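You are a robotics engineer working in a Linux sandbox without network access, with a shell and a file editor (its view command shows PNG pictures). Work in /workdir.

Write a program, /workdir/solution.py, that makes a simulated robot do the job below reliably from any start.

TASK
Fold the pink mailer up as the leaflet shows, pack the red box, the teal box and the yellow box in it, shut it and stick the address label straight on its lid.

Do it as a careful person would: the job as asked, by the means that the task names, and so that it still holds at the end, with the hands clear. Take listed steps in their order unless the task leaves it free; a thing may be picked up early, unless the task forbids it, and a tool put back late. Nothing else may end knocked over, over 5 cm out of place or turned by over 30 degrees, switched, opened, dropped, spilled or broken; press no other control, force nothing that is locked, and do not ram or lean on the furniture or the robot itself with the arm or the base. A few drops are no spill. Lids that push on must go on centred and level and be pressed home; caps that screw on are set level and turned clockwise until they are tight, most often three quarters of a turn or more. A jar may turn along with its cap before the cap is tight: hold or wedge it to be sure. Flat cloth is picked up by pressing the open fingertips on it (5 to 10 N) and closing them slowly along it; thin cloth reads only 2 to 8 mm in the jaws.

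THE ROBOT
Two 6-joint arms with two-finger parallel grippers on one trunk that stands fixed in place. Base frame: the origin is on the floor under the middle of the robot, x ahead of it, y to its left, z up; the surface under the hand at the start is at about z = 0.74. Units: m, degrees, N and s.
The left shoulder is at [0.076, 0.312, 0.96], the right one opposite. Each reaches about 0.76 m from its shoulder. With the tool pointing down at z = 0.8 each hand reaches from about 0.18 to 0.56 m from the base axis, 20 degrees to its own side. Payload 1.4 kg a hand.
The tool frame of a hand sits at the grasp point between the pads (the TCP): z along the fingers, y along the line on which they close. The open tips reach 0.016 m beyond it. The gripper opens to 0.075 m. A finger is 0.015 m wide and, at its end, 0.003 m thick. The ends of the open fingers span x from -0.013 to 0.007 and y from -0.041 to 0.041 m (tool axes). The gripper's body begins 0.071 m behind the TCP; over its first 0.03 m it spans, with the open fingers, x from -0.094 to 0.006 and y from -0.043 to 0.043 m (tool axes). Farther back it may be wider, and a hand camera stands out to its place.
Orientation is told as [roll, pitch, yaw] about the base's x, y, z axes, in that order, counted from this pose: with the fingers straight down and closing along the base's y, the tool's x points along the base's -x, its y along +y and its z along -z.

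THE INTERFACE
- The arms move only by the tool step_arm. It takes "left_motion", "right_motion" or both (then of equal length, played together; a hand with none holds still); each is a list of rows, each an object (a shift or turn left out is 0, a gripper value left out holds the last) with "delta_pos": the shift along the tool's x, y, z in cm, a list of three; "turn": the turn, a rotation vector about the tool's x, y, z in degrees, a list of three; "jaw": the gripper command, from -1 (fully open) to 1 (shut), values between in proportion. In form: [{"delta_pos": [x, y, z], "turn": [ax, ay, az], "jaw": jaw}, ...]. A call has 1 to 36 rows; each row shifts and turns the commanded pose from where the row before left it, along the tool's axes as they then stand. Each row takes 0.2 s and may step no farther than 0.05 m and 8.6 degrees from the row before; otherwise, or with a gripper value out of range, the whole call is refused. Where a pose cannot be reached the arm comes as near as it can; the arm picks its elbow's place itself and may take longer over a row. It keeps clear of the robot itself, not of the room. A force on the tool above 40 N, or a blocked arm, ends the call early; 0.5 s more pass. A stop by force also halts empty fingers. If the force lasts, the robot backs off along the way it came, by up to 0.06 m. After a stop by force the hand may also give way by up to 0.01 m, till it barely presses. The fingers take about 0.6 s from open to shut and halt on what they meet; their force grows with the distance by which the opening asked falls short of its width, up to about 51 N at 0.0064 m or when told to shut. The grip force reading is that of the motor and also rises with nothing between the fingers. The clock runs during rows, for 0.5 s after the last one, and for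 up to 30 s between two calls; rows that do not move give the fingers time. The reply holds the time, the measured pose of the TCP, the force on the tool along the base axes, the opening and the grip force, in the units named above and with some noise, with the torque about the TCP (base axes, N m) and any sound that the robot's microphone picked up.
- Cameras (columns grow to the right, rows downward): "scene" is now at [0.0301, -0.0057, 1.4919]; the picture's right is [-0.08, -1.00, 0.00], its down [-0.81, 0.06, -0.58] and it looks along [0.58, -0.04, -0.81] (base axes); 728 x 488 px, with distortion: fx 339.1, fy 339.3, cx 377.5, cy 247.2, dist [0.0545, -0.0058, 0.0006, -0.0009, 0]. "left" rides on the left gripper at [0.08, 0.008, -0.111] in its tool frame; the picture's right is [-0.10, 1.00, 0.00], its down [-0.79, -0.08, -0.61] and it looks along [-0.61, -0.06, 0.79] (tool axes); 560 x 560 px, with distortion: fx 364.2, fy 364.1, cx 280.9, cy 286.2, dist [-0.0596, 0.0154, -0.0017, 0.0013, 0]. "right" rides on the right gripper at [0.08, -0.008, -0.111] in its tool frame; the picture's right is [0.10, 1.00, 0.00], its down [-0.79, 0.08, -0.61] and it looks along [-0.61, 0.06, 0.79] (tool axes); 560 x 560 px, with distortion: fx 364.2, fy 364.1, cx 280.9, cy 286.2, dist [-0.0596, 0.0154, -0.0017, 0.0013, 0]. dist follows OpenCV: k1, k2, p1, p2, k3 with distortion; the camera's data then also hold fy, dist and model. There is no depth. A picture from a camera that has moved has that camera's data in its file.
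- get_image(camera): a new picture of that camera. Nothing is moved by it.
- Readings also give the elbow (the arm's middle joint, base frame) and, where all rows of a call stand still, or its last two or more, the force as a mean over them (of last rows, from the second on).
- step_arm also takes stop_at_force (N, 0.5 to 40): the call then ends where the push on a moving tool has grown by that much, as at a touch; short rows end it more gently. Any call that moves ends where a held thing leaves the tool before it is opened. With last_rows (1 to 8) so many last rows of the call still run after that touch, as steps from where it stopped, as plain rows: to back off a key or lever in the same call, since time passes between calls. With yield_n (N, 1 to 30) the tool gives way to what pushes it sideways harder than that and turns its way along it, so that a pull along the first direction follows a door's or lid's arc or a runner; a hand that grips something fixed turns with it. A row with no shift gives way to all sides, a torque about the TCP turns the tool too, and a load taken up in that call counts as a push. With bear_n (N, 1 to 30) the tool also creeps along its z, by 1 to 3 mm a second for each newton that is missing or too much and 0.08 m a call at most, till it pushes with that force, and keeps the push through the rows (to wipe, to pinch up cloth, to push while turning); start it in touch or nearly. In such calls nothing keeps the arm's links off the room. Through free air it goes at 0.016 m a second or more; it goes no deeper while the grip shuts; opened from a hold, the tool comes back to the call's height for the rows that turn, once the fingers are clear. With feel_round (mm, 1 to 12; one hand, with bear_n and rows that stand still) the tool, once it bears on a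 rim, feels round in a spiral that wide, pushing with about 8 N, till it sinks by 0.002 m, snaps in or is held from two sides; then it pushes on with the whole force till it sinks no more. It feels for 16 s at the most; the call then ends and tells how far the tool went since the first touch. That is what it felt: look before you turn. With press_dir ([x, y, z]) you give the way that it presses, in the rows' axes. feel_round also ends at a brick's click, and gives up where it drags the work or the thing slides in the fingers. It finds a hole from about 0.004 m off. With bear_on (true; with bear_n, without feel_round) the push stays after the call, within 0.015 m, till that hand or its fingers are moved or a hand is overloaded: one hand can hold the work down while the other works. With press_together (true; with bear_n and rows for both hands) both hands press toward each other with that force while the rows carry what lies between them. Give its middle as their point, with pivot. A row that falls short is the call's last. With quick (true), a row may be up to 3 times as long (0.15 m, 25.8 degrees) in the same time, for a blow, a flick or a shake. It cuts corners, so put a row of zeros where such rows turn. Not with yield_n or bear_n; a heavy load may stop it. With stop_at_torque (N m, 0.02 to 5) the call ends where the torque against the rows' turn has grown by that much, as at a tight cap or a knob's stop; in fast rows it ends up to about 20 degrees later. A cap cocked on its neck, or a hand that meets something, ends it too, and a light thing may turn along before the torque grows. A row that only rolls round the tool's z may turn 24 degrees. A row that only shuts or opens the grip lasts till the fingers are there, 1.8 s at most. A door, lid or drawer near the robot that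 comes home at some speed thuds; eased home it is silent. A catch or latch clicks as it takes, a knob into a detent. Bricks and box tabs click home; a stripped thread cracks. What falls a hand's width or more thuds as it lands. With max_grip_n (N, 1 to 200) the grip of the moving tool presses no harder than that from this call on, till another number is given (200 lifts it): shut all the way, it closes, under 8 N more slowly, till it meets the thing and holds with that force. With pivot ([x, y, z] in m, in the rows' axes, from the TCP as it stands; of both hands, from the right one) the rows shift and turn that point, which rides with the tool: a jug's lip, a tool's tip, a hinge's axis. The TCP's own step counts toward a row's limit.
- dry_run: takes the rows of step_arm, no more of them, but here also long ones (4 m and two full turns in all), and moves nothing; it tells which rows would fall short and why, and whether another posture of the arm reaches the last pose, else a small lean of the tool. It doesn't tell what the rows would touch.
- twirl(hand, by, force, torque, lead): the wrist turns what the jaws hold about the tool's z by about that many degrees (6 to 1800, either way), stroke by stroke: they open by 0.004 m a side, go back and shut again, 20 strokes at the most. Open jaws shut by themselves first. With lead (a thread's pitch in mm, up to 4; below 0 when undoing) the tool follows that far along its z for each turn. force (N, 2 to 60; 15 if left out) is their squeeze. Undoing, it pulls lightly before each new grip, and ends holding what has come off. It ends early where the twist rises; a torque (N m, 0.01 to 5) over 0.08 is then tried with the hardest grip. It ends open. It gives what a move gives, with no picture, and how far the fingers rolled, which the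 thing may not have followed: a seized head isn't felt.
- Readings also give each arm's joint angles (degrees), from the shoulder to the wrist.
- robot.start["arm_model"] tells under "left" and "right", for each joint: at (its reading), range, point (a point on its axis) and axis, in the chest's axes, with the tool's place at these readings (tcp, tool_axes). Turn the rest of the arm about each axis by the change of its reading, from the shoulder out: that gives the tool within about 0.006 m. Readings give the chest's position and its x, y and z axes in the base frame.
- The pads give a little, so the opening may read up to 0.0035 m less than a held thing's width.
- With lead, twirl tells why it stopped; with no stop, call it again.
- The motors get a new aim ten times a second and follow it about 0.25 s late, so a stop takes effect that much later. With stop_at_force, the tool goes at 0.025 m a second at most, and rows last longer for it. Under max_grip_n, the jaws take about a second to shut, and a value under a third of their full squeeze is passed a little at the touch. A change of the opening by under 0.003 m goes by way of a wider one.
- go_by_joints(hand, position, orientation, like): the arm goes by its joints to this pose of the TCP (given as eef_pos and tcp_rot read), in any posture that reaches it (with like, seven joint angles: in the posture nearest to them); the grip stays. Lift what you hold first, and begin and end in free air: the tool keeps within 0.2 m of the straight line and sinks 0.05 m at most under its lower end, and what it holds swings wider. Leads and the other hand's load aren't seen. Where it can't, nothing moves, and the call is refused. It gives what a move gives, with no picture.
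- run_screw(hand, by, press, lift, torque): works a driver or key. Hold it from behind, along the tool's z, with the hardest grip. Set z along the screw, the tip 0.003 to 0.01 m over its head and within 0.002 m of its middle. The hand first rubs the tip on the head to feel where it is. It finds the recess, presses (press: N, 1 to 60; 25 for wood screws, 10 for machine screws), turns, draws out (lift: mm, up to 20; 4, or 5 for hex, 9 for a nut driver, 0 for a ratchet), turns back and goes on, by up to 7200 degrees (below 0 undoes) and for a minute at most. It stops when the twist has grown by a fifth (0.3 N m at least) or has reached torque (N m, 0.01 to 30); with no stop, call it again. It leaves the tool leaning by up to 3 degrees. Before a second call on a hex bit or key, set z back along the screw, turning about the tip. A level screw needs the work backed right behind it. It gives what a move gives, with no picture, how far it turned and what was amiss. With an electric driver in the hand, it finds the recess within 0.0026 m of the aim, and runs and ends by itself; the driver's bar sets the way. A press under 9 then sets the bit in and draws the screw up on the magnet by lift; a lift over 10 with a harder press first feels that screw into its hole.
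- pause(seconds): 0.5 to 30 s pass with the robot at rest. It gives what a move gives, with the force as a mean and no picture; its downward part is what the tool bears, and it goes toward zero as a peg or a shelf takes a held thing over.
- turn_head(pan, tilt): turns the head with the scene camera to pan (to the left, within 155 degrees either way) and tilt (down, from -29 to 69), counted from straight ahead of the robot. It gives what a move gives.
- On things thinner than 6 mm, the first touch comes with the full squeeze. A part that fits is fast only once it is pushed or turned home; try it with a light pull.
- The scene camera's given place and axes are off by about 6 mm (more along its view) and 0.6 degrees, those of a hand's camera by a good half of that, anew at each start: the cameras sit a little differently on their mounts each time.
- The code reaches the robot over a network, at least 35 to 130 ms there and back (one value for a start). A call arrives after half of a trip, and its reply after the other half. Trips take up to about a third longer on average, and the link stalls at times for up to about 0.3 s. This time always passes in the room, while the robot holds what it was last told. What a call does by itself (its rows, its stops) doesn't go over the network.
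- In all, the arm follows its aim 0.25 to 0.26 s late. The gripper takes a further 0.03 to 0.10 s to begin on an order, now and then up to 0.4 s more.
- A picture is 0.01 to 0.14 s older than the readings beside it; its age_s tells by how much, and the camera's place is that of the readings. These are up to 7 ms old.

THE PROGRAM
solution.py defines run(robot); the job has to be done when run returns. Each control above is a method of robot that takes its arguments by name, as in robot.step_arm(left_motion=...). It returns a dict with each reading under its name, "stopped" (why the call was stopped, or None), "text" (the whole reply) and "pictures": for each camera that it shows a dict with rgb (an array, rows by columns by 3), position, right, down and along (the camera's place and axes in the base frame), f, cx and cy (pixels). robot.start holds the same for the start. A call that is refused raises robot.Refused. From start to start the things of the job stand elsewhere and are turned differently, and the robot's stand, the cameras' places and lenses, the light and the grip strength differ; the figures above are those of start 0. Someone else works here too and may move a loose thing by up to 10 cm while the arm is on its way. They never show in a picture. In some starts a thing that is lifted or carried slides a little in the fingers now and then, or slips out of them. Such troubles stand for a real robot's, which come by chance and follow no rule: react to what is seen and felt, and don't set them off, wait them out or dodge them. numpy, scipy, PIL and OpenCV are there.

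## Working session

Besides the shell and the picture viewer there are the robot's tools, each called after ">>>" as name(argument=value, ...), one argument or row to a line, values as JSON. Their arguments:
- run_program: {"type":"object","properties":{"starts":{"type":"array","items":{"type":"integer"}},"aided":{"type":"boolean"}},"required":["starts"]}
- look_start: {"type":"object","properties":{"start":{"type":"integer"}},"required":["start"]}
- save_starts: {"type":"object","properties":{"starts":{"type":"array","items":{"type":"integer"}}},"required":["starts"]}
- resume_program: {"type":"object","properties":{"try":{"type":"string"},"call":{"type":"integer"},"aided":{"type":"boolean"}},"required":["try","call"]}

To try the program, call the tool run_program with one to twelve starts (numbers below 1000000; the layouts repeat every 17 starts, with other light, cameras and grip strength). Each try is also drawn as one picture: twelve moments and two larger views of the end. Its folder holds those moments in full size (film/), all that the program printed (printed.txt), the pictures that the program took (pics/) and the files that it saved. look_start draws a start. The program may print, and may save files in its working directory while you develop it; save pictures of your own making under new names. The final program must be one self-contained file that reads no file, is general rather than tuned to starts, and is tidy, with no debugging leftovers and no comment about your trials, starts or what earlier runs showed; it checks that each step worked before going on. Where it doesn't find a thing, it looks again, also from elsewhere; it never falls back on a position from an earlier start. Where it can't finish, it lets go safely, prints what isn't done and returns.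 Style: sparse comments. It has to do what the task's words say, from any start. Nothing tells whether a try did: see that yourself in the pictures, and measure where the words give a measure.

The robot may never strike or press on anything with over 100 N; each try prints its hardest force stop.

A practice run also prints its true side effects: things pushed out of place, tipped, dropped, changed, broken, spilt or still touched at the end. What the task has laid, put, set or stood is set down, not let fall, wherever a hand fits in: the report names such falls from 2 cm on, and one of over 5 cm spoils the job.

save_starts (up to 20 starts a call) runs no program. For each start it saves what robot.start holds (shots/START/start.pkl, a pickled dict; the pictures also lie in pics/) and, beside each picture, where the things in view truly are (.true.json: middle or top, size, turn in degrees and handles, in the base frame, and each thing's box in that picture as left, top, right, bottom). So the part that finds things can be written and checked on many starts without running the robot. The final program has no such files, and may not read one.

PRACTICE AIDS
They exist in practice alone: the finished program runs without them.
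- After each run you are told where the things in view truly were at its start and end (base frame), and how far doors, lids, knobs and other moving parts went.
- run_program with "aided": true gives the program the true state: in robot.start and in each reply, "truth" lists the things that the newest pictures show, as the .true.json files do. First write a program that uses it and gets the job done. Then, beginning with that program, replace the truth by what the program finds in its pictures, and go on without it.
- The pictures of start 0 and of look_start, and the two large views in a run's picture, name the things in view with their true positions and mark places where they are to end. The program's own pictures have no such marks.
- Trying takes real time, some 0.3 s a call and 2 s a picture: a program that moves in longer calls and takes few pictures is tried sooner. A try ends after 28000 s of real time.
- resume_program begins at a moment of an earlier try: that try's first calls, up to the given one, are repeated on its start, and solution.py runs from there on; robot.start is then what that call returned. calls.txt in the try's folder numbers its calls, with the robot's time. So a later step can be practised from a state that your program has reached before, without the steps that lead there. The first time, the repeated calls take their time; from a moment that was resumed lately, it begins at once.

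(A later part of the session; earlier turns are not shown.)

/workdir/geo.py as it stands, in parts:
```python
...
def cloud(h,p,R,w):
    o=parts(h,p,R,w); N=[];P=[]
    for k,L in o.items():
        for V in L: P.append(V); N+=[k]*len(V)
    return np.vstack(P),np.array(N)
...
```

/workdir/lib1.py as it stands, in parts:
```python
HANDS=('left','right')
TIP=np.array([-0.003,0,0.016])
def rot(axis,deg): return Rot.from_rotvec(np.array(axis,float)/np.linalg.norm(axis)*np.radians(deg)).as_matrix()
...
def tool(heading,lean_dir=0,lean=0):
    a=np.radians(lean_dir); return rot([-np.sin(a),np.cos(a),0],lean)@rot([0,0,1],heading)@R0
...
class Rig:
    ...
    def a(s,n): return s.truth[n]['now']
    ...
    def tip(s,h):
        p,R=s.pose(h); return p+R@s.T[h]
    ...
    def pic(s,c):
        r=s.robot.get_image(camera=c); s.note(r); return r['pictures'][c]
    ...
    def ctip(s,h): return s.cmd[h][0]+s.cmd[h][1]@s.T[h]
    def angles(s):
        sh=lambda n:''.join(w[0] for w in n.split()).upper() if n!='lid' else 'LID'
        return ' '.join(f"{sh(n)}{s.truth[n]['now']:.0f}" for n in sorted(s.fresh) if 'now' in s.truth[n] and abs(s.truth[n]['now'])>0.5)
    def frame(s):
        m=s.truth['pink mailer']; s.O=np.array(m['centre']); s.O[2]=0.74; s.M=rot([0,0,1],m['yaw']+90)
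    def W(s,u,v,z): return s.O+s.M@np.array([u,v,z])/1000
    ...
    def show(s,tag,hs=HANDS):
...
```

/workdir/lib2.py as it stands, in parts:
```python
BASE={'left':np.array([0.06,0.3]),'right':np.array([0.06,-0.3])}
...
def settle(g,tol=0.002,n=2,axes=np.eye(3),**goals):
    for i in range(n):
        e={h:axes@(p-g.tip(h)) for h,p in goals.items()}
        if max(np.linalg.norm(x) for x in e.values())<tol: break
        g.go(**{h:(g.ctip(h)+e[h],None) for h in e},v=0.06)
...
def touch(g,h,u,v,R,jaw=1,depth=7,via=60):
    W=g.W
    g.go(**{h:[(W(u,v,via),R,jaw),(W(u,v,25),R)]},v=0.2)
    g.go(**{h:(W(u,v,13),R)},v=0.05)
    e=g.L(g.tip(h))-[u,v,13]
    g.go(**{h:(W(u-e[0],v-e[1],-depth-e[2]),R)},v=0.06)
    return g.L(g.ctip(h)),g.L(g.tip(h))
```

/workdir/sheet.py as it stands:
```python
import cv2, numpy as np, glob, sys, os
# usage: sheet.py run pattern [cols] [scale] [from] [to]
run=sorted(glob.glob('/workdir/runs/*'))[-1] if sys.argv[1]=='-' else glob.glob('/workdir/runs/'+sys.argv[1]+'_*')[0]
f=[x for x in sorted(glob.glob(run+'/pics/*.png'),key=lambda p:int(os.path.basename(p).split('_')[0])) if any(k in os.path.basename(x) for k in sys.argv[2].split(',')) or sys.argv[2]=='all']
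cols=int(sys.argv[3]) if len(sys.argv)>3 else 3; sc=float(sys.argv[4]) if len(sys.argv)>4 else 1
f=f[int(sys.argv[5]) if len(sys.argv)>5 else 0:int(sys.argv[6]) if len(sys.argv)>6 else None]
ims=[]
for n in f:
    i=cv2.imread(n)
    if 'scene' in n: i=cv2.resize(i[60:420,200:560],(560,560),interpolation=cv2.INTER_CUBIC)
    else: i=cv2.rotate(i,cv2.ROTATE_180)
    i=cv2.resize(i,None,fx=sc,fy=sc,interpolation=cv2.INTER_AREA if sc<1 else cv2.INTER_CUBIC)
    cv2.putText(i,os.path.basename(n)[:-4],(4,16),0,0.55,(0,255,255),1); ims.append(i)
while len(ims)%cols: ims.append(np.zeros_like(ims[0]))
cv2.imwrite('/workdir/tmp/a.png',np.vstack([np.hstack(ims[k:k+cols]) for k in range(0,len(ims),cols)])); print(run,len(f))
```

>>> resume_program(
  try="023_start5",
  call=70,
  aided=true,
)

```text
start 5: the program ran to its end; ended at 116 s after 32 calls; force stops 0; side effects: none; picture: runs/027_start5/film.png
truly, at the start (base frame, m): pink mailer middle [0.427, -0.176, 0.741], turned -110.0 degrees; red box middle [0.524, 0.158, 0.759], turned -91.0 degrees; pink mailer inside top [0.431, -0.178, 0.742], turned -110.0 degrees; teal box middle [0.439, 0.16, 0.76], turned -91.0 degrees; yellow box middle [0.354, 0.161, 0.759], turned -91.0 degrees; address label middle [0.467, -0.48, 0.815], turned -98.0 degrees; pink mailer right front ear middle [0.308, -0.253, 0.741], turned to -0.0 degrees (shut 90.0, open 0.0); pink mailer right outer wall middle [0.385, -0.291, 0.741], turned to -0.0 degrees (shut 90.0, open 0.0); pink mailer front wall middle [0.345, -0.147, 0.741], turned to 0.0 degrees (shut 90.0, open 0.0); pink mailer right wall top middle [0.374, -0.322, 0.741], turned to 0.0 degrees (shut 90.0, open 0.0); purple gift board middle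 [0.439, 0.16, 0.745], turned -91.0 degrees; pink mailer right inner wall middle [0.362, -0.353, 0.741], turned to 0.0 degrees (shut 90.0, open 0.0); pink mailer left front ear middle [0.385, -0.041, 0.741], turned to -0.0 degrees (shut 90.0, open 0.0); pink mailer right back ear middle [0.468, -0.312, 0.741], turned to 0.0 degrees (shut 90.0, open 0.0); pink mailer back wall middle [0.509, -0.206, 0.741], turned to -0.0 degrees (shut 90.0, open 0.0); pink mailer left inner wall middle [0.491, 0.0, 0.741], turned to 0.0 degrees (shut 90.0, open 0.0)
truly, at the end (base frame, m): pink mailer middle [0.388, -0.103, 0.741], turned -91.0 degrees; red box middle [0.514, 0.195, 0.759], turned -87.0 degrees; pink mailer inside top [0.392, -0.103, 0.742], turned -91.0 degrees; teal box middle [0.429, 0.191, 0.76], turned -87.0 degrees; yellow box middle [0.344, 0.186, 0.759], turned -87.0 degrees; pink mailer front wall middle [0.328, -0.101, 0.771], turned to 83.3 degrees (shut 90.0, open 0.0); pink mailer right front ear middle [0.312, -0.21, 0.769], turned to -32.3 degrees (shut 90.0, open 0.0); pink mailer back wall middle [0.457, -0.105, 0.769], turned to 65.2 degrees (shut 90.0, open 0.0); pink mailer right outer wall middle [0.384, -0.225, 0.741], turned to 0.4 degrees (shut 90.0, open 0.0); pink mailer lid middle [0.498, -0.106, 0.844], turned to -5.8 degrees (shut 90.0, open 0.0); pink mailer right back ear middle [0.456, -0.218, 0.766], turned to -7.4 degrees (shut 90.0, open 0.0); pink mailer right wall top middle [0.384, -0.258, 0.741], turned to 0.1 degrees (shut 90.0, open 0.0); pink mailer left front ear middle [0.318, 0.008, 0.769], turned to -32.5 degrees (shut 90.0, open 0.0); pink mailer right lid wing middle [0.495, -0.211, 0.846], turned to 0.4 degrees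 (shut 90.0, open 0.0); pink mailer right inner wall middle [0.383, -0.291, 0.742], turned to 0.0 degrees (shut 90.0, open 0.0); pink mailer left outer wall middle [0.391, 0.019, 0.741], turned to 0.0 degrees (shut 90.0, open 0.0)
truly, parts that move: pink mailer right front ear turns from 90 (shut) to 0 (open) degrees: -0 at the start, -56 to 0.4 on the way, -32.3 at the end; pink mailer right outer wall turns from 90 (shut) to 0 (open) degrees: -0 at the start, -0 to 0.4 on the way, 0.4 at the end; pink mailer front wall turns from 90 (shut) to 0 (open) degrees: 0 at the start, 0 to 158.5 on the way, 83.3 at the end; pink mailer right wall top turns from 90 (shut) to 0 (open) degrees: 0 at the start, 0 to 0.2 on the way, 0.1 at the end; pink mailer right inner wall turns from 90 (shut) to 0 (open) degrees: 0 at the start, 0 to 0 on the way, 0 at the end; pink mailer left front ear turns from 90 (shut) to 0 (open) degrees: -0 at the start, -56 to 0.3 on the way, -32.5 at the end; pink mailer right back ear turns from 90 (shut) to 0 (open) degrees: 0 at the start, -10.2 to 0 on the way, -7.4 at the end; pink mailer back wall turns from 90 (shut) to 0 (open) degrees: -0 at the start, -0 to 72.7 on the way, 65.2 at the end
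resumed 75.9 76.0
over  l c[-150 0 60] m[-151. -0.5 62. ] e[-1 1 0] F[1. 1.3 0.1] r c[40 0 245] m[39.1 -0.5 239.9] e[-1 0 0] F[0.8 0.1 0.1] | M[-1 -1 1] -176/0 LID-2 TF-1
hold  r c[28 -4 -36] m[22.2 1. -0.6] e[0 1 0] F[2.6 -1.4 15.6] | M[0 -1 1] -176/0 BW68 LBE-10 LID-7 RBE-10
land  l c[-131 25 -15] m[-129.8 25.6 0.2] e[0 -1 0] F[-0.4 -0.4 3.1] | M[0 -1 1] -176/0 BW67 LBE-10 LID-7 RBE-10
push  l c[-80 25 -13] m[-113.8 25.4 0.4] e[-1 6 0] F[-7.8 -1.4 3.6] | M[0 -1 1] -176/0 BW67 FW1 LBE-10 LID-7 RBE-10
up   l c[-58 25 53] m[-96.6 26. 43.6] e[-1 8 0] F[-5. 2.6 0.9] | M[0 -1 1] -176/0 BW67 FW43 LBE-9 LID-7 RBE-9
in   l c[-28 25 47] m[-38.4 25.3 59.5] e[0 2 0] F[-0.1 0.7 1.3] | M[0 -1 1] -176/0 BW67 FW104 LBE-9 LID-7 RBE-9
away  l c[-130 25 -3] m[-127.4 27.8 12.3] e[0 0 0] F[0.8 -0.6 0.2] | M[0 -1 1] -176/0 BW67 FW50 LBE-9 LID-7 RBE-9
arc  l c[-100 25 -1] m[-101.3 23. 11.6] e[0 0 0] F[-1.8 -1.2 0. ] | M[0 -1 1] -176/0 BW67 FW50 LBE-9 LID-7 RBE-9
arc  l c[-65 25 25] m[-71.5 23.7 28.5] e[0 1 0] F[-0.6 -2. 0.4] | M[0 -1 1] -176/0 BW67 FW64 LBE-9 LID-7 RBE-9
arc  l c[-30 25 35] m[-41.6 26.6 41.2] e[0 2 1] F[-2. 1. -0.2] | M[0 -1 1] -176/0 BW67 FW105 LBE-9 LID-7 RBE-9
arc  l c[-5 25 27] m[-18.4 26.2 30.2] e[0 3 1] F[-4.1 -0.5 3.1] | M[0 -1 1] -176/0 BW67 FW138 LBE-9 LFE-2 LID-7 RBE-9 RFE-2
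arc  l c[0 25 7] m[-14.2 25.7 24.9] e[-1 2 0] F[-7. -2. 5.2] | M[0 -1 1] -176/0 BW67 FW146 LBE-9 LFE-15 LID-7 RBE-9 RFE-15
arc  l c[0 25 -8] m[-11.9 25.6 20.9] e[-2 0 0] F[-12.7 -2.3 9.6] | M[0 -1 1] -176/0 BW67 FW152 LBE-9 LFE-29 LID-7 RBE-9 RFE-29
arc  l c[ 0 25 -18] m[-10.3 25.7 16.4] e[-3 -1 0] F[-9.8 -2.7 10.2] | M[0 -1 1] -176/0 BW67 FW158 LBE-9 LFE-53 LID-7 RBE-9 RFE-53
back  l c[-373 -35 160] m[-366.7 -30.4 164.1] e[0 0 0] F[0.1 2.5 0.1] | M[0 -1 1] -176/0 BW67 FW83 LBE-9 LFE-32 LID-7 RBE-9 RFE-32
unhold  r c[ 0 0 110] m[ 0.2 -1.5 106.3] e[-1 1 0] F[0.8 -2.3 0.1] | M[0 -1 1] -176/0 BW67 FW83 LBE-9 LFE-32 LID-7 RBE-9 RFE-32 TF-1
at wall r c[-57 -35 35] m[-61.6 -35.2 41.7] e[0 1 0] F[-0.5 -0.1 -0.2] | M[0 0 1] -176/0 BW67 FW83 LFE-32 LID-7 RBE-9 RFE-32
grip  r c[-57 -35 35] m[-61.2 -35. 41.7] e[0 1 0] F[-1.2 0.2 1.8] | M[-5 -2 1] -177/0 BW65 FW92 LFE-32 LID-6 RBE-8 RFE-32
carried r c[61 -45 35] m[63.3 -59.4 42.5] e[-3 -1 -1] F[-1.3 -2.9 6. ] | M[32 -6 2] -92/0 BW65 FW94 LFE-32 LID-6 RBE-7 RFE-32
left it r c[61 -45 105] m[61.7 -50.7 98.1] e[-1 0 0] F[-0.1 -0.1 -0.9] | M[33 -4 1] -91/0 BW65 FW83 LFE-32 LID-6 RBE-7 RFE-32
[ 0.388 -0.103 -1.   ]
```

```bash
cd /workdir; cut -c1-200 $(ls -d runs/* | tail -1)/printed.txt | head -14
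```

```text
resumed 75.9 76.0
over  l c[-150 0 60] m[-151. -0.5 62. ] e[-1 1 0] F[1. 1.3 0.1] r c[40 0 245] m[39.1 -0.5 239.9] e[-1 0 0] F[0.8 0.1 0.1] | M[-1 -1 1] -176/0 LID-2 TF-1
hold  r c[28 -4 -36] m[22.2 1. -0.6] e[0 1 0] F[2.6 -1.4 15.6] | M[0 -1 1] -176/0 BW68 LBE-10 LID-7 RBE-10
land  l c[-131 25 -15] m[-129.8 25.6 0.2] e[0 -1 0] F[-0.4 -0.4 3.1] | M[0 -1 1] -176/0 BW67 LBE-10 LID-7 RBE-10
push  l c[-80 25 -13] m[-113.8 25.4 0.4] e[-1 6 0] F[-7.8 -1.4 3.6] | M[0 -1 1] -176/0 BW67 FW1 LBE-10 LID-7 RBE-10
up   l c[-58 25 53] m[-96.6 26. 43.6] e[-1 8 0] F[-5. 2.6 0.9] | M[0 -1 1] -176/0 BW67 FW43 LBE-9 LID-7 RBE-9
in   l c[-28 25 47] m[-38.4 25.3 59.5] e[0 2 0] F[-0.1 0.7 1.3] | M[0 -1 1] -176/0 BW67 FW104 LBE-9 LID-7 RBE-9
away  l c[-130 25 -3] m[-127.4 27.8 12.3] e[0 0 0] F[0.8 -0.6 0.2] | M[0 -1 1] -176/0 BW67 FW50 LBE-9 LID-7 RBE-9
arc  l c[-100 25 -1] m[-101.3 23. 11.6] e[0 0 0] F[-1.8 -1.2 0. ] | M[0 -1 1] -176/0 BW67 FW50 LBE-9 LID-7 RBE-9
arc  l c[-65 25 25] m[-71.5 23.7 28.5] e[0 1 0] F[-0.6 -2. 0.4] | M[0 -1 1] -176/0 BW67 FW64 LBE-9 LID-7 RBE-9
arc  l c[-30 25 35] m[-41.6 26.6 41.2] e[0 2 1] F[-2. 1. -0.2] | M[0 -1 1] -176/0 BW67 FW105 LBE-9 LID-7 RBE-9
arc  l c[-5 25 27] m[-18.4 26.2 30.2] e[0 3 1] F[-4.1 -0.5 3.1] | M[0 -1 1] -176/0 BW67 FW138 LBE-9 LFE-2 LID-7 RBE-9 RFE-2
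arc  l c[0 25 7] m[-14.2 25.7 24.9] e[-1 2 0] F[-7. -2. 5.2] | M[0 -1 1] -176/0 BW67 FW146 LBE-9 LFE-15 LID-7 RBE-9 RFE-15
arc  l c[0 25 -8] m[-11.9 25.6 20.9] e[-2 0 0] F[-12.7 -2.3 9.6] | M[0 -1 1] -176/0 BW67 FW152 LBE-9 LFE-29 LID-7 RBE-9 RFE-29
```

```bash
cd /workdir; cat > mail.py <<'E'
# offline model of the mailer, and a viewer for planning
from lib0 import *
exec(open('/workdir/lib1.py').read()); exec(open('/workdir/lib2.py').read())
import geo
from scipy.spatial import cKDTree
rect=lambda u0,u1,v0,v1:[(u0,v0),(u1,v0),(u1,v1),(u0,v1)]
TREE={'B':(None,(0,0),(0,1),rect(-56,56,-90.7,90.7)),
 'FW':('B',(-56,0),(0,1),rect(-117.5,-56,-88.5,88.5)),'BW':('B',(56,0),(0,-1),rect(56,118,-88.5,88.5)),
 'LID':('BW',(118,0),(0,-1),rect(118,227.3,-82.7,82.7)),'TF':('LID',(227.3,0),(0,-1),[(227.3,-78),(265,-78),(283.5,-60),(283.5,60),(265,78),(227.3,78)])}
for n,s in (('L',1),('R',-1)):
    m=lambda P:[(u,s*v) for u,v in P]
    ear=[(57.5,88.5),(115.5,88.5),(115.5,113),(100,138.5),(57.5,138.5)]
    TREE[n+'FE']=('FW',(0,s*88.5),(s,0),m([(-u,v) for u,v in ear])); TREE[n+'BE']=('BW',(0,s*88.5),(s,0),m(ear))
    TREE[n+'OW']=('B',(0,s*90.7),(s,0),m(rect(-57,57,90.7,152.8))); TREE[n+'WT']=(n+'OW',(0,s*152.8),(s,0),m(rect(-55,55,152.8,157.5)))
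    TREE[n+'IW']=(n+'WT',(0,s*157.5),(s,0),m([(-53,157.5),(53,157.5),(51,218.5),(-51,218.5)]))
    TREE[n+'LW']=('LID',(0,s*82.7),(s,0),m([(120,82.7),(222,82.7),(203,136),(165,136),(140,118)]))
def frames(A):
    F={}
    for k,(p,h,ax,poly) in TREE.items():
        if p is None: F[k]=(np.eye(3),np.array([0,0,.8])); continue
        R,t=F[p]; Q=rot([*ax,0],A.get(k,0)); h=np.array([*h,0.]); F[k]=(R@Q,t+R@(h-Q@h))
    return F
_pc={}
def flat(k,st=2.5):
    if k not in _pc:
        P=np.array(TREE[k][3],np.float32); lo,hi=P.min(0),P.max(0)
        G=np.array([(u,v) for u in np.arange(lo[0],hi[0],st) for v in np.arange(lo[1],hi[1],st) if cv2.pointPolygonTest(P,(float(u),float(v)),False)>=0])
        E=np.vstack([np.linspace(a,b,int(np.linalg.norm(b-a)/st)+2) for a,b in zip(P,np.roll(P,-1,0))]); G=np.vstack([G,E]); _pc[k]=np.c_[G,np.zeros(len(G))]
    return _pc[k]
def mcloud(A,only=None,skip=()):
    F=frames(A); K=[k for k in TREE if (only is None or k in only) and k not in skip]
    P=[flat(k)@F[k][0].T+F[k][1] for k in K]; return np.vstack(P),np.concatenate([[k]*len(p) for k,p in zip(K,P)])
class Scene:
    def __init__(s,x,y,a): s.O=np.array([x,y,0.74]); s.M=rot(Z,a)
    def pose(s,tip,R,T=TIP): R=s.M@R; return s.O+s.M@np.array(tip)/1000-R@T,R
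    def hand(s,h,tip,R,w=0,T=TIP):
        p,Rw=s.pose(tip,R,T); P,N=geo.cloud(h,p,Rw,w); return (P-s.O)@s.M*1000,N
    def margin(s,h,tip,R,T=TIP): return margin(h,*s.pose(tip,R,T))
    def wrist(s,tip,R,T=TIP): p,Rw=s.pose(tip,R,T); return (p-Rw@[0.044,0,0.166])*1000
def dist(H,C,lim=40):
    d,i=cKDTree(C[0]).query(H[0],distance_upper_bound=lim); j=d.argmin()
    return (round(d[j],1),H[1][j],C[1][i[j]]) if np.isfinite(d[j]) else (lim,'-','-')
def view(items,path='/workdir/tmp/a.png',views=((180,25),(90,10),(180,89)),sc=1.0,c=(0,0,70)):
    rows=[]
    for A,hands in items:
        C=mcloud(A); P=[C[0]]+[H[0] for H in hands]
        col=[np.array([[(hash(k)%50)+120,120+(hash(k)//7%60),235] for k in C[1]],float)]+[np.tile([[90,90,90],[150,110,40]][i%2],(len(H[0]),1)).astype(float) for i,H in enumerate(hands)]
        P=np.vstack(P)-c; col=np.vstack(col); row=[]
        for az,el in views:
            az,el=np.radians([az,el]); d=np.array([np.cos(az)*np.cos(el),np.sin(az)*np.cos(el),np.sin(el)]); r=np.array([-np.sin(az),np.cos(az),0]); up=np.cross(d,r)
            im=np.full((330,440,3),255,np.uint8); z=P@d
            for j in np.argsort(z): cv2.circle(im,(int(220+sc*P[j]@r),int(165-sc*P[j]@up)),2,tuple(np.clip(col[j]*(1+z[j]/350),0,255).tolist()),-1)
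            row.append(im)
        rows.append(np.hstack(row))
    cv2.imwrite(path,np.vstack(rows))
E
cat > t.py <<'E'
from mail import *
import itertools
S=Scene(0.38,-0.1,0)
A=dict(FW=84,BW=84,LID=-8,LFE=-30,LBE=-30)
def earpt(k,phi,r,z,off):
    F=frames({**A,k:phi})[k]; s=-1 if 'F' in k else 1
    return F[0]@np.array([s*(56+z),88.5+r,-off])+F[1]
for k in ('LBE','LFE'):
    C=mcloud(A,skip=(k,'B','LOW','LWT','LIW','ROW','RWT','RIW')); tree=cKDTree(C[0])
    for phis in ((-30,0,30,60,90),(60,90,120,150),(-30,0,45,90,120,150)):
        res=[]
        for hd,ld,l in itertools.product(range(-150,100,15),range(0,360,22),(15,25,35,45)):
            R=tool(hd,ld,l); sc=99
            if S.margin('left',earpt(k,0,35,16,12),R)<4 or S.margin('left',earpt(k,150,35,16,3),R)<4: continue
            P,N=S.hand('left',[0,0,0],R); keep=(N!='upper')&(N!='fore'); P=P[keep]; hh=-(P@R[:,2])
            if P[hh>30,2].min()<2: continue
            pen=0
            for phi in phis:
                t=earpt(k,phi,35,16,12 if phi<0 else 4); d,_=tree.query(P[hh>12][::2]+t,distance_upper_bound=20); sc=min(sc,d.min(),20)
                if sc<3: break
                F=frames({**A,k:phi})[k]; Q=(P+t-F[1])@F[0]; ins=(abs(Q[:,0])>57)&(abs(Q[:,0])<116)&(Q[:,1]>88)&(Q[:,1]<139)&(Q[:,2]<30)
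                if ins.any(): pen=max(pen,Q[ins,2].max())
            if sc>=3: res.append((round(min(sc,12)-0.7*pen,1),round(sc),round(pen),hd,ld,l))
        print(k,phis,sorted(res)[::-1][:7])
E
time python3 t.py
```

```text
LBE (-30, 0, 30, 60, 90) [(np.float64(-8.9), 19, 30, 75, 110, 35), (np.float64(-8.9), 14, 30, 45, 110, 45), (np.float64(-9.2), 12, 30, 60, 110, 35), (np.float64(-11.1), 10, 30, 60, 154, 45), (np.float64(-12.4), 9, 30, 75, 154, 45), (np.float64(-13.1), 8, 30, 45, 110, 35), (np.float64(-14.0), 7, 30, 45, 132, 45)]
LBE (60, 90, 120, 150) [(np.float64(7.8), 17, 6, 60, 132, 45), (np.float64(7.7), 16, 6, 75, 132, 35), (np.float64(7.6), 16, 6, -120, 110, 45), (np.float64(7.3), 12, 6, -75, 110, 45), (np.float64(6.3), 11, 6, -135, 110, 45), (np.float64(6.1), 9, 5, -45, 132, 45), (np.float64(6.0), 10, 6, -15, 154, 45)]
LBE (-30, 0, 45, 90, 120, 150) [(np.float64(-13.8), 7, 30, 60, 154, 45), (np.float64(-14.6), 6, 30, 60, 132, 45), (np.float64(-15.4), 6, 30, -105, 132, 45), (np.float64(-16.1), 5, 30, 45, 154, 45), (np.float64(-16.9), 4, 30, 75, 132, 35), (np.float64(-17.2), 4, 30, -135, 110, 45)]
LFE (-30, 0, 30, 60, 90) [(np.float64(9.8), 17, 3, -90, 110, 45), (np.float64(8.7), 19, 5, 60, 132, 45), (np.float64(8.7), 13, 5, -60, 132, 45), (np.float64(7.3), 20, 7, 45, 132, 45), (np.float64(7.3), 18, 7, 60, 132, 35), (np.float64(7.0), 11, 6, 60, 154, 35), (np.float64(6.6), 16, 8, -90, 110, 35)]
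LFE (60, 90, 120, 150) [(np.float64(10.3), 15, 2, -120, 66, 45), (np.float64(9.0), 11, 4, -75, 88, 45), (np.float64(7.7), 10, 3, -90, 88, 45), (np.float64(7.3), 8, 1, -135, 66, 45), (np.float64(7.0), 10, 4, -60, 88, 45), (np.float64(6.5), 12, 7, -120, 66, 35), (np.float64(6.0), 12, 8, -105, 66, 45)]
LFE (-30, 0, 45, 90, 120, 150) [(np.float64(-6.1), 10, 23, -90, 88, 45), (np.float64(-6.1), 9, 22, -90, 88, 25), (np.float64(-7.7), 7, 20, -105, 88, 45), (np.float64(-8.3), 8, 23, -105, 88, 25), (np.float64(-8.5), 13, 29, -105, 66, 25), (np.float64(-8.6), 8, 23, -75, 88, 25), (np.float64(-8.7), 9, 25, -90, 88, 35)]
real	1m7.911s
user	1m7.012s
sys	0m1.000s
```

```bash
cd /workdir; cat > t.py <<'E'
from mail import *
S=Scene(0.38,-0.1,0)
A=dict(FW=84,BW=84,LID=-8,LFE=-30,LBE=-30)
hold=S.hand('right',[-5,-50,1],tool(45,-130,15))
it=[]
for B,t,R in (({},[105,120,16],tool(70,95,30)),(dict(LBE=150),[36,58,16],tool(70,130,35)),(dict(LBE=75),[-100,120,16],tool(-90,100,35)),(dict(LBE=75,LFE=150),[-36,58,16],tool(-90,80,35))):
    H=S.hand('left',t,R); it.append(({**A,**B},[H,hold])); print(S.margin('left',t,R),dist(H,hold),np.linalg.norm(S.wrist(t,R)-S.wrist([-5,-50,1],tool(45,-130,15))),dist(H,mcloud({**A,**B},skip=('LBE','LFE','B','LOW'))))
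print(dist(hold,mcloud(A,skip=('B',))))
view(it,sc=0.9)
E
python3 t.py
```

```text
24.876602908504992 (40, '-', '-') 326.45231844561766 (np.float64(15.2), np.str_('cam'), np.str_('LLW'))
9.085659561816456 (40, '-', '-') 234.42146687337217 (np.float64(11.3), np.str_('body'), np.str_('LLW'))
35.57394078636213 (40, '-', '-') 271.4377928317409 (np.float64(38.5), np.str_('f+'), np.str_('FW'))
58.88334298437571 (np.float64(7.8), np.str_('f+'), np.str_('body')) 185.39717008649467 (np.float64(13.3), np.str_('f-'), np.str_('FW'))
(np.float64(1.2), np.str_('body'), np.str_('LID'))
```

View /workdir/tmp/a.png

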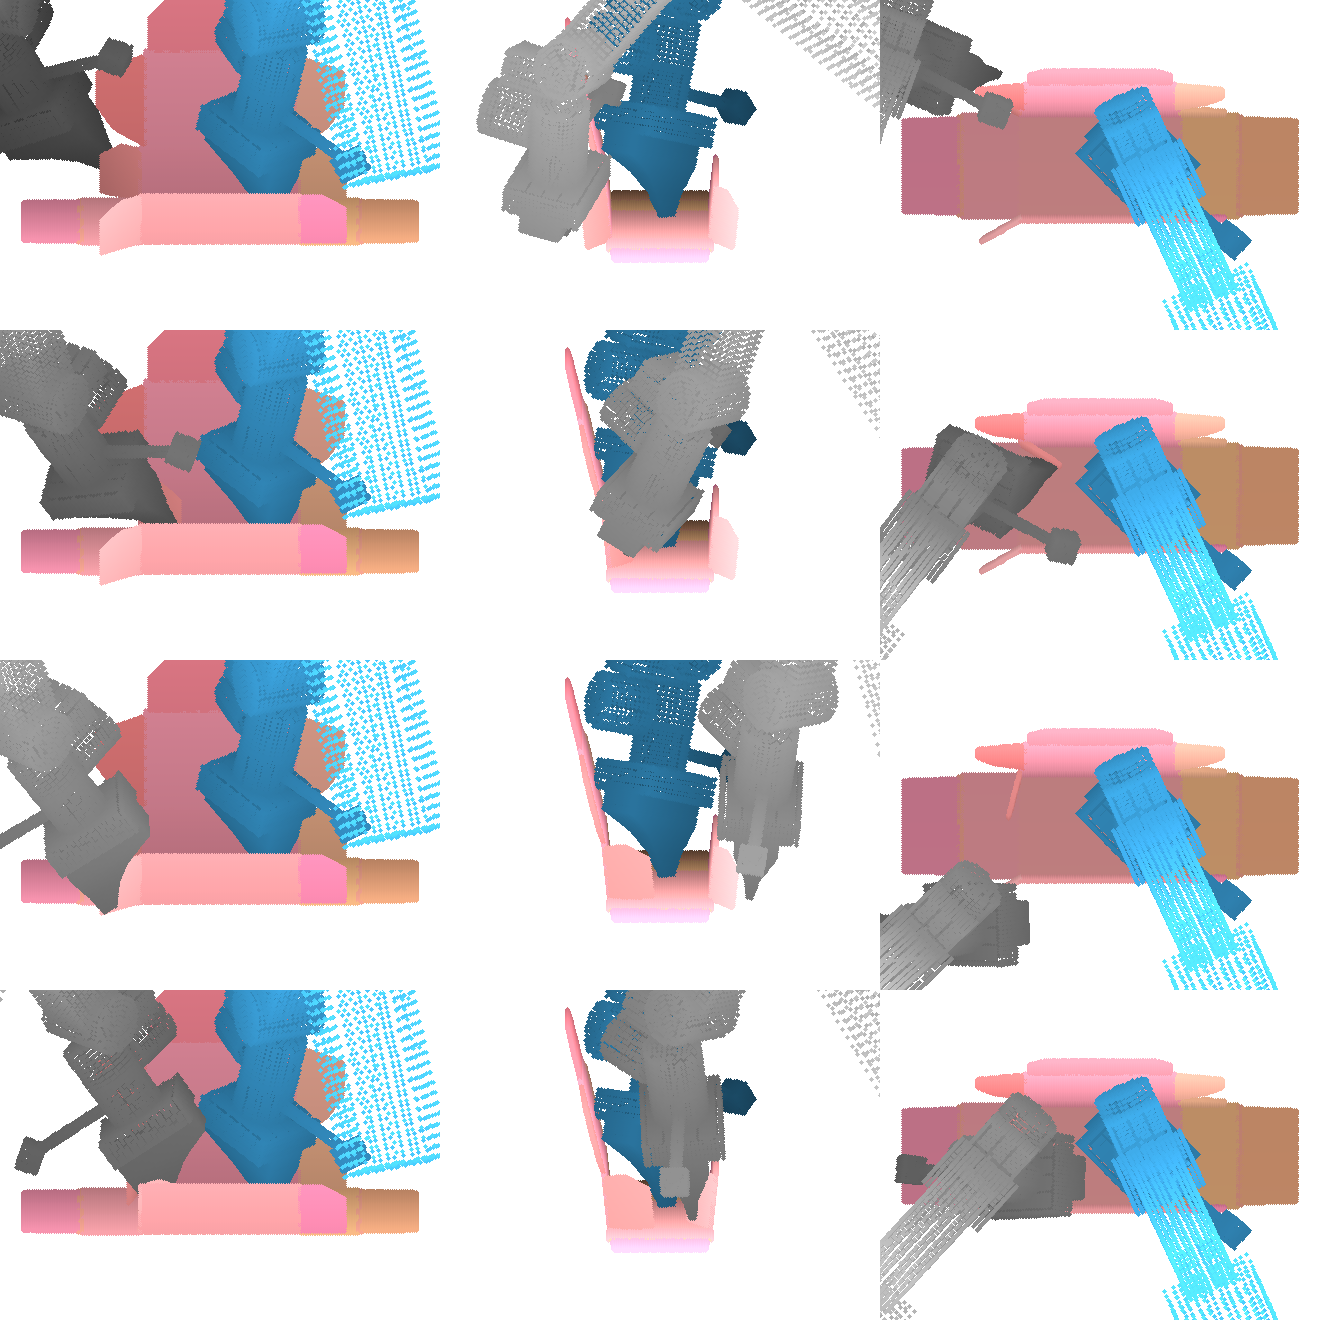

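```bash
cd /workdir; cat >> lib2.py <<'E'
class Side:
    """mirror: s=+1 works on the left side with the left hand"""
    def __init__(m,g,s): m.g=g; m.s=s; m.h,m.o=HANDS[::s]; m.e=np.zeros(3); m.n='left ' if s>0 else 'right '
    def P(m,u,v,z): return m.g.W(u,m.s*v,z)
    def R(m,hd,ld=0,l=0): return m.g.M@tool(m.s*hd,m.s*ld,l)
    def pts(m,L): return [(m.P(*p[:3])+m.e,m.R(*p[3:6]) if len(p)>3 else None,*p[6:]) for p in L]
    def go(m,*L,**k): return m.g.go(**{m.h:m.pts(L)},**k)
    def trim(m,u,v,z):
        settle(m.g,**{m.h:m.P(u,v,z)},n=1); m.e=m.g.ctip(m.h)-m.g.tip(m.h); m.e=np.clip(m.e,-0.012,0.012)
    def hold(m,u=-20,v=-35,depth=28):
        g=m.g; p=m.P(u,v,0); d=g.M.T@[*(BASE[m.o]-p[:2]),0]; r=np.linalg.norm(d)
        side=np.interp(r,[0.42,0.6],[0,25]); R=g.M@tool(0,np.degrees(np.arctan2(-m.s*side,-18)),np.hypot(18,side))
        touch(g,m.o,u,m.s*v,R,depth=depth,via=95); g.show('hold',[m.o])
def park(g,*hs):
    g.go(**{h:[(np.array([*g.tip(h)[:2],max(0.86,g.tip(h)[2])]),None),(np.array([0.3,0.33 if h=='left' else -0.36,0.92]),tool(0))] for h in hs},v=0.2)
E
cat > body.py <<'E'
def ears(g,s):
    m=Side(g,s); m.hold(); o=(-15,95,40)
    m.go((-105,135,110,*o,1),(-108,125,30,*o),v=0.2); m.trim(-108,122,17)
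    m.go((-60,122,17),(-25,110,17),v=0.1,tag='f1')
    for p in ((-18,75,17,-25,95,40),(-35,55,17),(-50,48,17),(-62,45,17)):
        m.go(p,v=0.1,tag='f')
        if g.a(m.n+'front ear')>152: break
    g.pic('scene')
    m.go((-15,70,25),(-5,130,35),(20,175,45,0,90,42),(110,175,40),v=0.15,tag='f out'); m.go((112,122,22),v=0.1); m.trim(110,120,17)
    m.go((60,120,17),(25,110,17,-10,110,42),v=0.1,tag='b1')
    for p in ((15,75,17,-30,140,45),(35,55,17),(50,48,17),(62,45,17)):
        m.go(p,v=0.1,tag='b')
        if g.a(m.n+'back ear')>152: break
    g.pic('scene')
    m.go((15,65,25),(0,90,80,-10,130,30),(-10,120,110),v=0.15,tag='b out')
    g.go(**{m.o:[(m.P(-20,-35,20),None),(m.P(-30,-40,100),None)]},v=0.15)
def run(robot):
    g=Rig(robot); g.pic('scene'); g.frame()
    ears(g,1); g.pic('scene'); g.frame(); ears(g,-1); park(g,*HANDS); g.pic('scene'); print(g.angles())
E
./mk 027; tail -2 runs/027_start5/calls.txt
```

```text
23:14:21
101 115.7 s step_arm
102 115.7 s get_image
```

>>> resume_program(
  try="027_start5",
  call=102,
  aided=true,
)

```text
start 5: the program ran to its end; ended at 173 s after 47 calls; force stops 0; side effects: none; picture: runs/028_start5/film.png
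truly, at the start (base frame, m): pink mailer middle [0.427, -0.176, 0.741], turned -110.0 degrees; red box middle [0.524, 0.158, 0.759], turned -91.0 degrees; pink mailer inside top [0.431, -0.178, 0.742], turned -110.0 degrees; teal box middle [0.439, 0.16, 0.76], turned -91.0 degrees; yellow box middle [0.354, 0.161, 0.759], turned -91.0 degrees; address label middle [0.467, -0.48, 0.815], turned -98.0 degrees; pink mailer right front ear middle [0.308, -0.253, 0.741], turned to -0.0 degrees (shut 90.0, open 0.0); pink mailer right outer wall middle [0.385, -0.291, 0.741], turned to -0.0 degrees (shut 90.0, open 0.0); pink mailer front wall middle [0.345, -0.147, 0.741], turned to 0.0 degrees (shut 90.0, open 0.0); pink mailer right wall top middle [0.374, -0.322, 0.741], turned to 0.0 degrees (shut 90.0, open 0.0); purple gift board middle [0.439, 0.16, 0.745], turned -91.0 degrees; pink mailer right inner wall middle [0.362, -0.353, 0.741], turned to 0.0 degrees (shut 90.0, open 0.0); pink mailer left front ear middle [0.385, -0.041, 0.741], turned to -0.0 degrees (shut 90.0, open 0.0); pink mailer right back ear middle [0.468, -0.312, 0.741], turned to 0.0 degrees (shut 90.0, open 0.0); pink mailer back wall middle [0.509, -0.206, 0.741], turned to -0.0 degrees (shut 90.0, open 0.0); pink mailer left inner wall middle [0.491, 0.0, 0.741], turned to 0.0 degrees (shut 90.0, open 0.0)
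truly, at the end (base frame, m): pink mailer middle [0.419, -0.097, 0.743], turned -92.0 degrees; red box middle [0.514, 0.196, 0.759], turned -87.0 degrees; pink mailer inside top [0.423, -0.097, 0.744], turned -92.0 degrees; teal box middle [0.429, 0.192, 0.76], turned -87.0 degrees; yellow box middle [0.345, 0.187, 0.759], turned -87.0 degrees; address label middle [0.467, -0.48, 0.815], turned -98.0 degrees; pink mailer right front ear middle [0.338, -0.205, 0.769], turned to -24.1 degrees (shut 90.0, open 0.0); pink mailer right inner wall middle [0.412, -0.285, 0.743], turned to -0.0 degrees (shut 90.0, open 0.0); pink mailer right wall top middle [0.413, -0.252, 0.743], turned to 0.1 degrees (shut 90.0, open 0.0); pink mailer right outer wall middle [0.415, -0.219, 0.744], turned to -1.3 degrees (shut 90.0, open 0.0); purple gift board middle [0.429, 0.192, 0.745], turned -87.0 degrees; label feeder middle [0.51, -0.486, 0.777], turned -98.0 degrees; pink mailer right back ear middle [0.495, -0.213, 0.76], turned to -6.6 degrees (shut 90.0, open 0.0); pink mailer front wall middle [0.35, -0.095, 0.773], turned to 64.9 degrees (shut 90.0, open 0.0); pink mailer right lid wing middle [0.566, -0.208, 0.813], turned to 0.4 degrees (shut 90.0, open 0.0); pink mailer left inner wall middle [0.425, 0.091, 0.742], turned to 0.1 degrees (shut 90.0, open 0.0)
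truly, parts that move: pink mailer right front ear turns from 90 (shut) to 0 (open) degrees: -0 at the start, -56 to 0.4 on the way, -24.1 at the end; pink mailer right outer wall turns from 90 (shut) to 0 (open) degrees: -0 at the start, -1.3 to 0.4 on the way, -1.3 at the end; pink mailer front wall turns from 90 (shut) to 0 (open) degrees: 0 at the start, 0 to 158.5 on the way, 64.9 at the end; pink mailer right wall top turns from 90 (shut) to 0 (open) degrees: 0 at the start, 0 to 0.2 on the way, 0.1 at the end; pink mailer right inner wall turns from 90 (shut) to 0 (open) degrees: 0 at the start, 0 to 0 on the way, -0 at the end; pink mailer left front ear turns from 90 (shut) to 0 (open) degrees: -0 at the start, -56 to 172 on the way, 73.6 at the end; pink mailer right back ear turns from 90 (shut) to 0 (open) degrees: 0 at the start, -10.2 to 0 on the way, -6.6 at the end; pink mailer back wall turns from 90 (shut) to 0 (open) degrees: -0 at the start, -0 to 73.5 on the way, 40.6 at the end
 | M[1 0 1] -92/0 BW40 FW82 LBE149 LFE90 RBE-3 RFE-32
b   l c[65 43 5] m[53.5 48.5 12. ] e[1 2 0] F[-4.4 2.3 3.3] | M[1 0 1] -92/0 BW23 FW82 LBE153 LFE89 RBE-1 RFE-32
b out  l c[-7 118 98] m[-2.4 114.1 102.8] e[0 -1 0] F[0.9 -0.8 -0.5] | M[1 0 1] -92/0 BW34 FW82 LBE79 LFE74 RBE-2 RFE-32
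!! wrists 104 None
   >> None ['left hand out of reach, approached as far as the arm can: row 2 (row 2: the arm would meet the other arm; short by 0.006 m and 1.0 degrees)']
!! wrists 134 None
   >> None ['left hand out of reach, approached as far as the arm can: row 1 (row 1: the arm would meet the other arm; short by 0.01 m and 1.0 degrees)']
   >> None ['left hand out of reach, approached as far as the arm can: row 1 (row 1: the arm would meet the other arm; short by 0.012 m and 0.0 degrees)']
hold  l c[-15 67 107] m[-15.2 66.8 107.3] e[0 0 0] F[-0.9 1.2 0. ] | M[0 0 1] -92/0 BW34 FW82 LBE79 LFE74 RBE-2 RFE-32
   >> None ["right hand out of reach, approached as far as the arm can: row 1 (row 1: the arm would meet the robot's body; short by 0.005 m and 0.0 degrees)"]
f1   r c[-25 -110 17] m[-28.3 -108.2 16.2] e[0 0 0] F[-1.5 -0.8 1.2] | M[78 14 2] -86/1 FW83 LBE79 LFE74 RBE-3 RFE-44
f   r c[-18 -75 17] m[-26.1 -74.1 15.6] e[0 1 0] F[-0.6 -0.1 1.4] | M[83 14 1] -86/0 FW83 LBE79 LFE74 RBE-3 RFE-31
f   r c[-35 -55 17] m[-40.1 -53.3 14.3] e[1 1 0] F[1.6 -1.5 -1.4] | M[83 14 1] -86/0 BW37 FW83 LBE79 LFE74 RFE-31
f   r c[-50 -48 17] m[-54.8 -45.1 15.1] e[1 1 0] F[0. -0.6 -1.8] | M[83 14 1] -86/0 BW37 FW83 LBE79 LFE74 RFE-31
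f   r c[-62 -45 17] m[-67.3 -41.3 15.4] e[1 1 0] F[1.7 -0.6 -1.7] | M[83 14 1] -86/0 BW37 FW83 LBE79 LFE74 RFE-31
f out  r c[110 -175 40] m[107.7 -174.4 39.1] e[0 -1 1] F[-3.8 1. 0.7] | M[83 14 1] -86/0 FW83 LBE79 LFE74 RBE-3
b1   r c[ 32 -113 23] m[ 28.2 -107.4 18.9] e[1 1 0] F[2.1 -0.2 -0.2] | M[81 14 1] -86/0 FW82 LBE79 LFE74 RBE-3
b   r c[22 -78 23] m[18.5 -74. 20.9] e[1 1 0] F[1.2 0. 0.4] | M[57 10 3] -93/1 BW39 FW69 LBE79 LFE74 LOW1 RBE-7 ROW-1
b   r c[42 -58 23] m[38.3 -52.5 25.2] e[1 0 1] F[-0.7 -1.4 0.6] | M[57 10 3] -93/1 BW39 FW69 LBE79 LFE74 LOW1 RBE-7 ROW-1
b   r c[57 -51 23] m[53.5 -45.3 25.6] e[1 0 1] F[-1. -0.7 0.1] | M[57 10 3] -93/1 BW39 FW69 LBE79 LFE74 LOW1 RBE-7 ROW-1
b   r c[69 -48 23] m[65. -42. 25.3] e[1 0 1] F[-0.2 -0.9 1.4] | M[57 10 3] -93/1 BW39 FW69 LBE79 LFE74 LOW1 RBE-7 ROW-1
b out  r c[ -3 -123 116] m[ -9.5 -118.3 108.6] e[0 1 0] F[0.1 0. -1.1] | M[52 9 3] -94/1 FW68 LBE79 LFE74 LOW1 RBE-7 RFE-25 ROW-1
FW65 RBE-7 RFE-24 ROW-1
```

```bash
cd /workdir; cut -c1-200 $(ls -d runs/* | tail -1)/printed.txt | head -20; python3 sheet.py - scene 3 0.75
```

```text
resumed 115.7 115.7
hold  r c[-21 -39 -32] m[-20.2 -32.2 2.7] e[1 0 1] F[-8. -3. 30.5] | M[0 0 1] -91/0 BW65 FW83 LBE-8 LFE-32 LID-6 RBE-7 RFE-32
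f1   l c[-27 111 7] m[-25.4 114.2 15.3] e[0 0 1] F[-1.3 1.2 0.8] | M[0 0 1] -91/0 BW65 FW86 LBE-8 LFE51 RBE-7 RFE-32
f   l c[-20 76 7] m[-19.4 79. 16.5] e[0 0 0] F[-1.4 1.5 1.2] | M[0 0 1] -91/0 BW65 FW83 LBE-8 LFE100 RBE-7 RFE-32
f   l c[-37 56 7] m[-32.1 57.1 15.4] e[0 -1 0] F[1.6 1. 0. ] | M[0 0 1] -91/0 BW65 FW82 LBE-8 LFE149 RBE-7 RFE-32
f   l c[-52 49 7] m[-42.4 51.7 11.3] e[0 -1 1] F[2.7 0.5 -0.8] | M[0 0 1] -91/0 BW65 FW82 LBE-8 LFE172 RBE-7 RFE-32
f out  l c[108 176 30] m[108.2 173.2 41.5] e[0 -1 0] F[-2.9 -0.3 0.2] | M[0 0 1] -91/0 BW65 FW82 LBE-8 LFE89 RBE-7 RFE-32
b1   l c[28 108 5] m[30.2 108.9 7.1] e[0 1 1] F[1.2 0. -0.4] | M[0 1 1] -91/0 BW74 FW82 LBE53 LFE89 RBE-7 RFE-32
b   l c[18 73 5] m[21.2 75. 12.9] e[0 0 1] F[0.5 -0.4 0.5] | M[0 1 1] -91/0 BW69 FW82 LBE103 LFE91 RBE-7 RFE-32
b   l c[38 53 5] m[35.9 57.4 12.7] e[0 0 1] F[-1.5 2.4 0.9] | M[0 1 1] -91/0 BW56 FW82 LBE135 LFE106 RBE-6 RFE-32
b   l c[53 46 5] m[46.8 51.5 12.4] e[1 1 1] F[-3.1 2.7 -0.2] | M[1 0 1] -92/0 BW40 FW82 LBE149 LFE90 RBE-3 RFE-32
b   l c[65 43 5] m[53.5 48.5 12. ] e[1 2 0] F[-4.4 2.3 3.3] | M[1 0 1] -92/0 BW23 FW82 LBE153 LFE89 RBE-1 RFE-32
b out  l c[-7 118 98] m[-2.4 114.1 102.8] e[0 -1 0] F[0.9 -0.8 -0.5] | M[1 0 1] -92/0 BW34 FW82 LBE79 LFE74 RBE-2 RFE-32
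!! wrists 104 None
   >> None ['left hand out of reach, approached as far as the arm can: row 2 (row 2: the arm would meet the other arm; short by 0.006 m and 1.0 degrees)']
!! wrists 134 None
   >> None ['left hand out of reach, approached as far as the arm can: row 1 (row 1: the arm would meet the other arm; short by 0.01 m and 1.0 degrees)']
   >> None ['left hand out of reach, approached as far as the arm can: row 1 (row 1: the arm would meet the other arm; short by 0.012 m and 0.0 degrees)']
hold  l c[-15 67 107] m[-15.2 66.8 107.3] e[0 0 0] F[-0.9 1.2 0. ] | M[0 0 1] -92/0 BW34 FW82 LBE79 LFE74 RBE-2 RFE-32
   >> None ["right hand out of reach, approached as far as the arm can: row 1 (row 1: the arm would meet the robot's body; short by 0.005 m and 0.0 degrees)"]
/workdir/runs/028_start5 8
```

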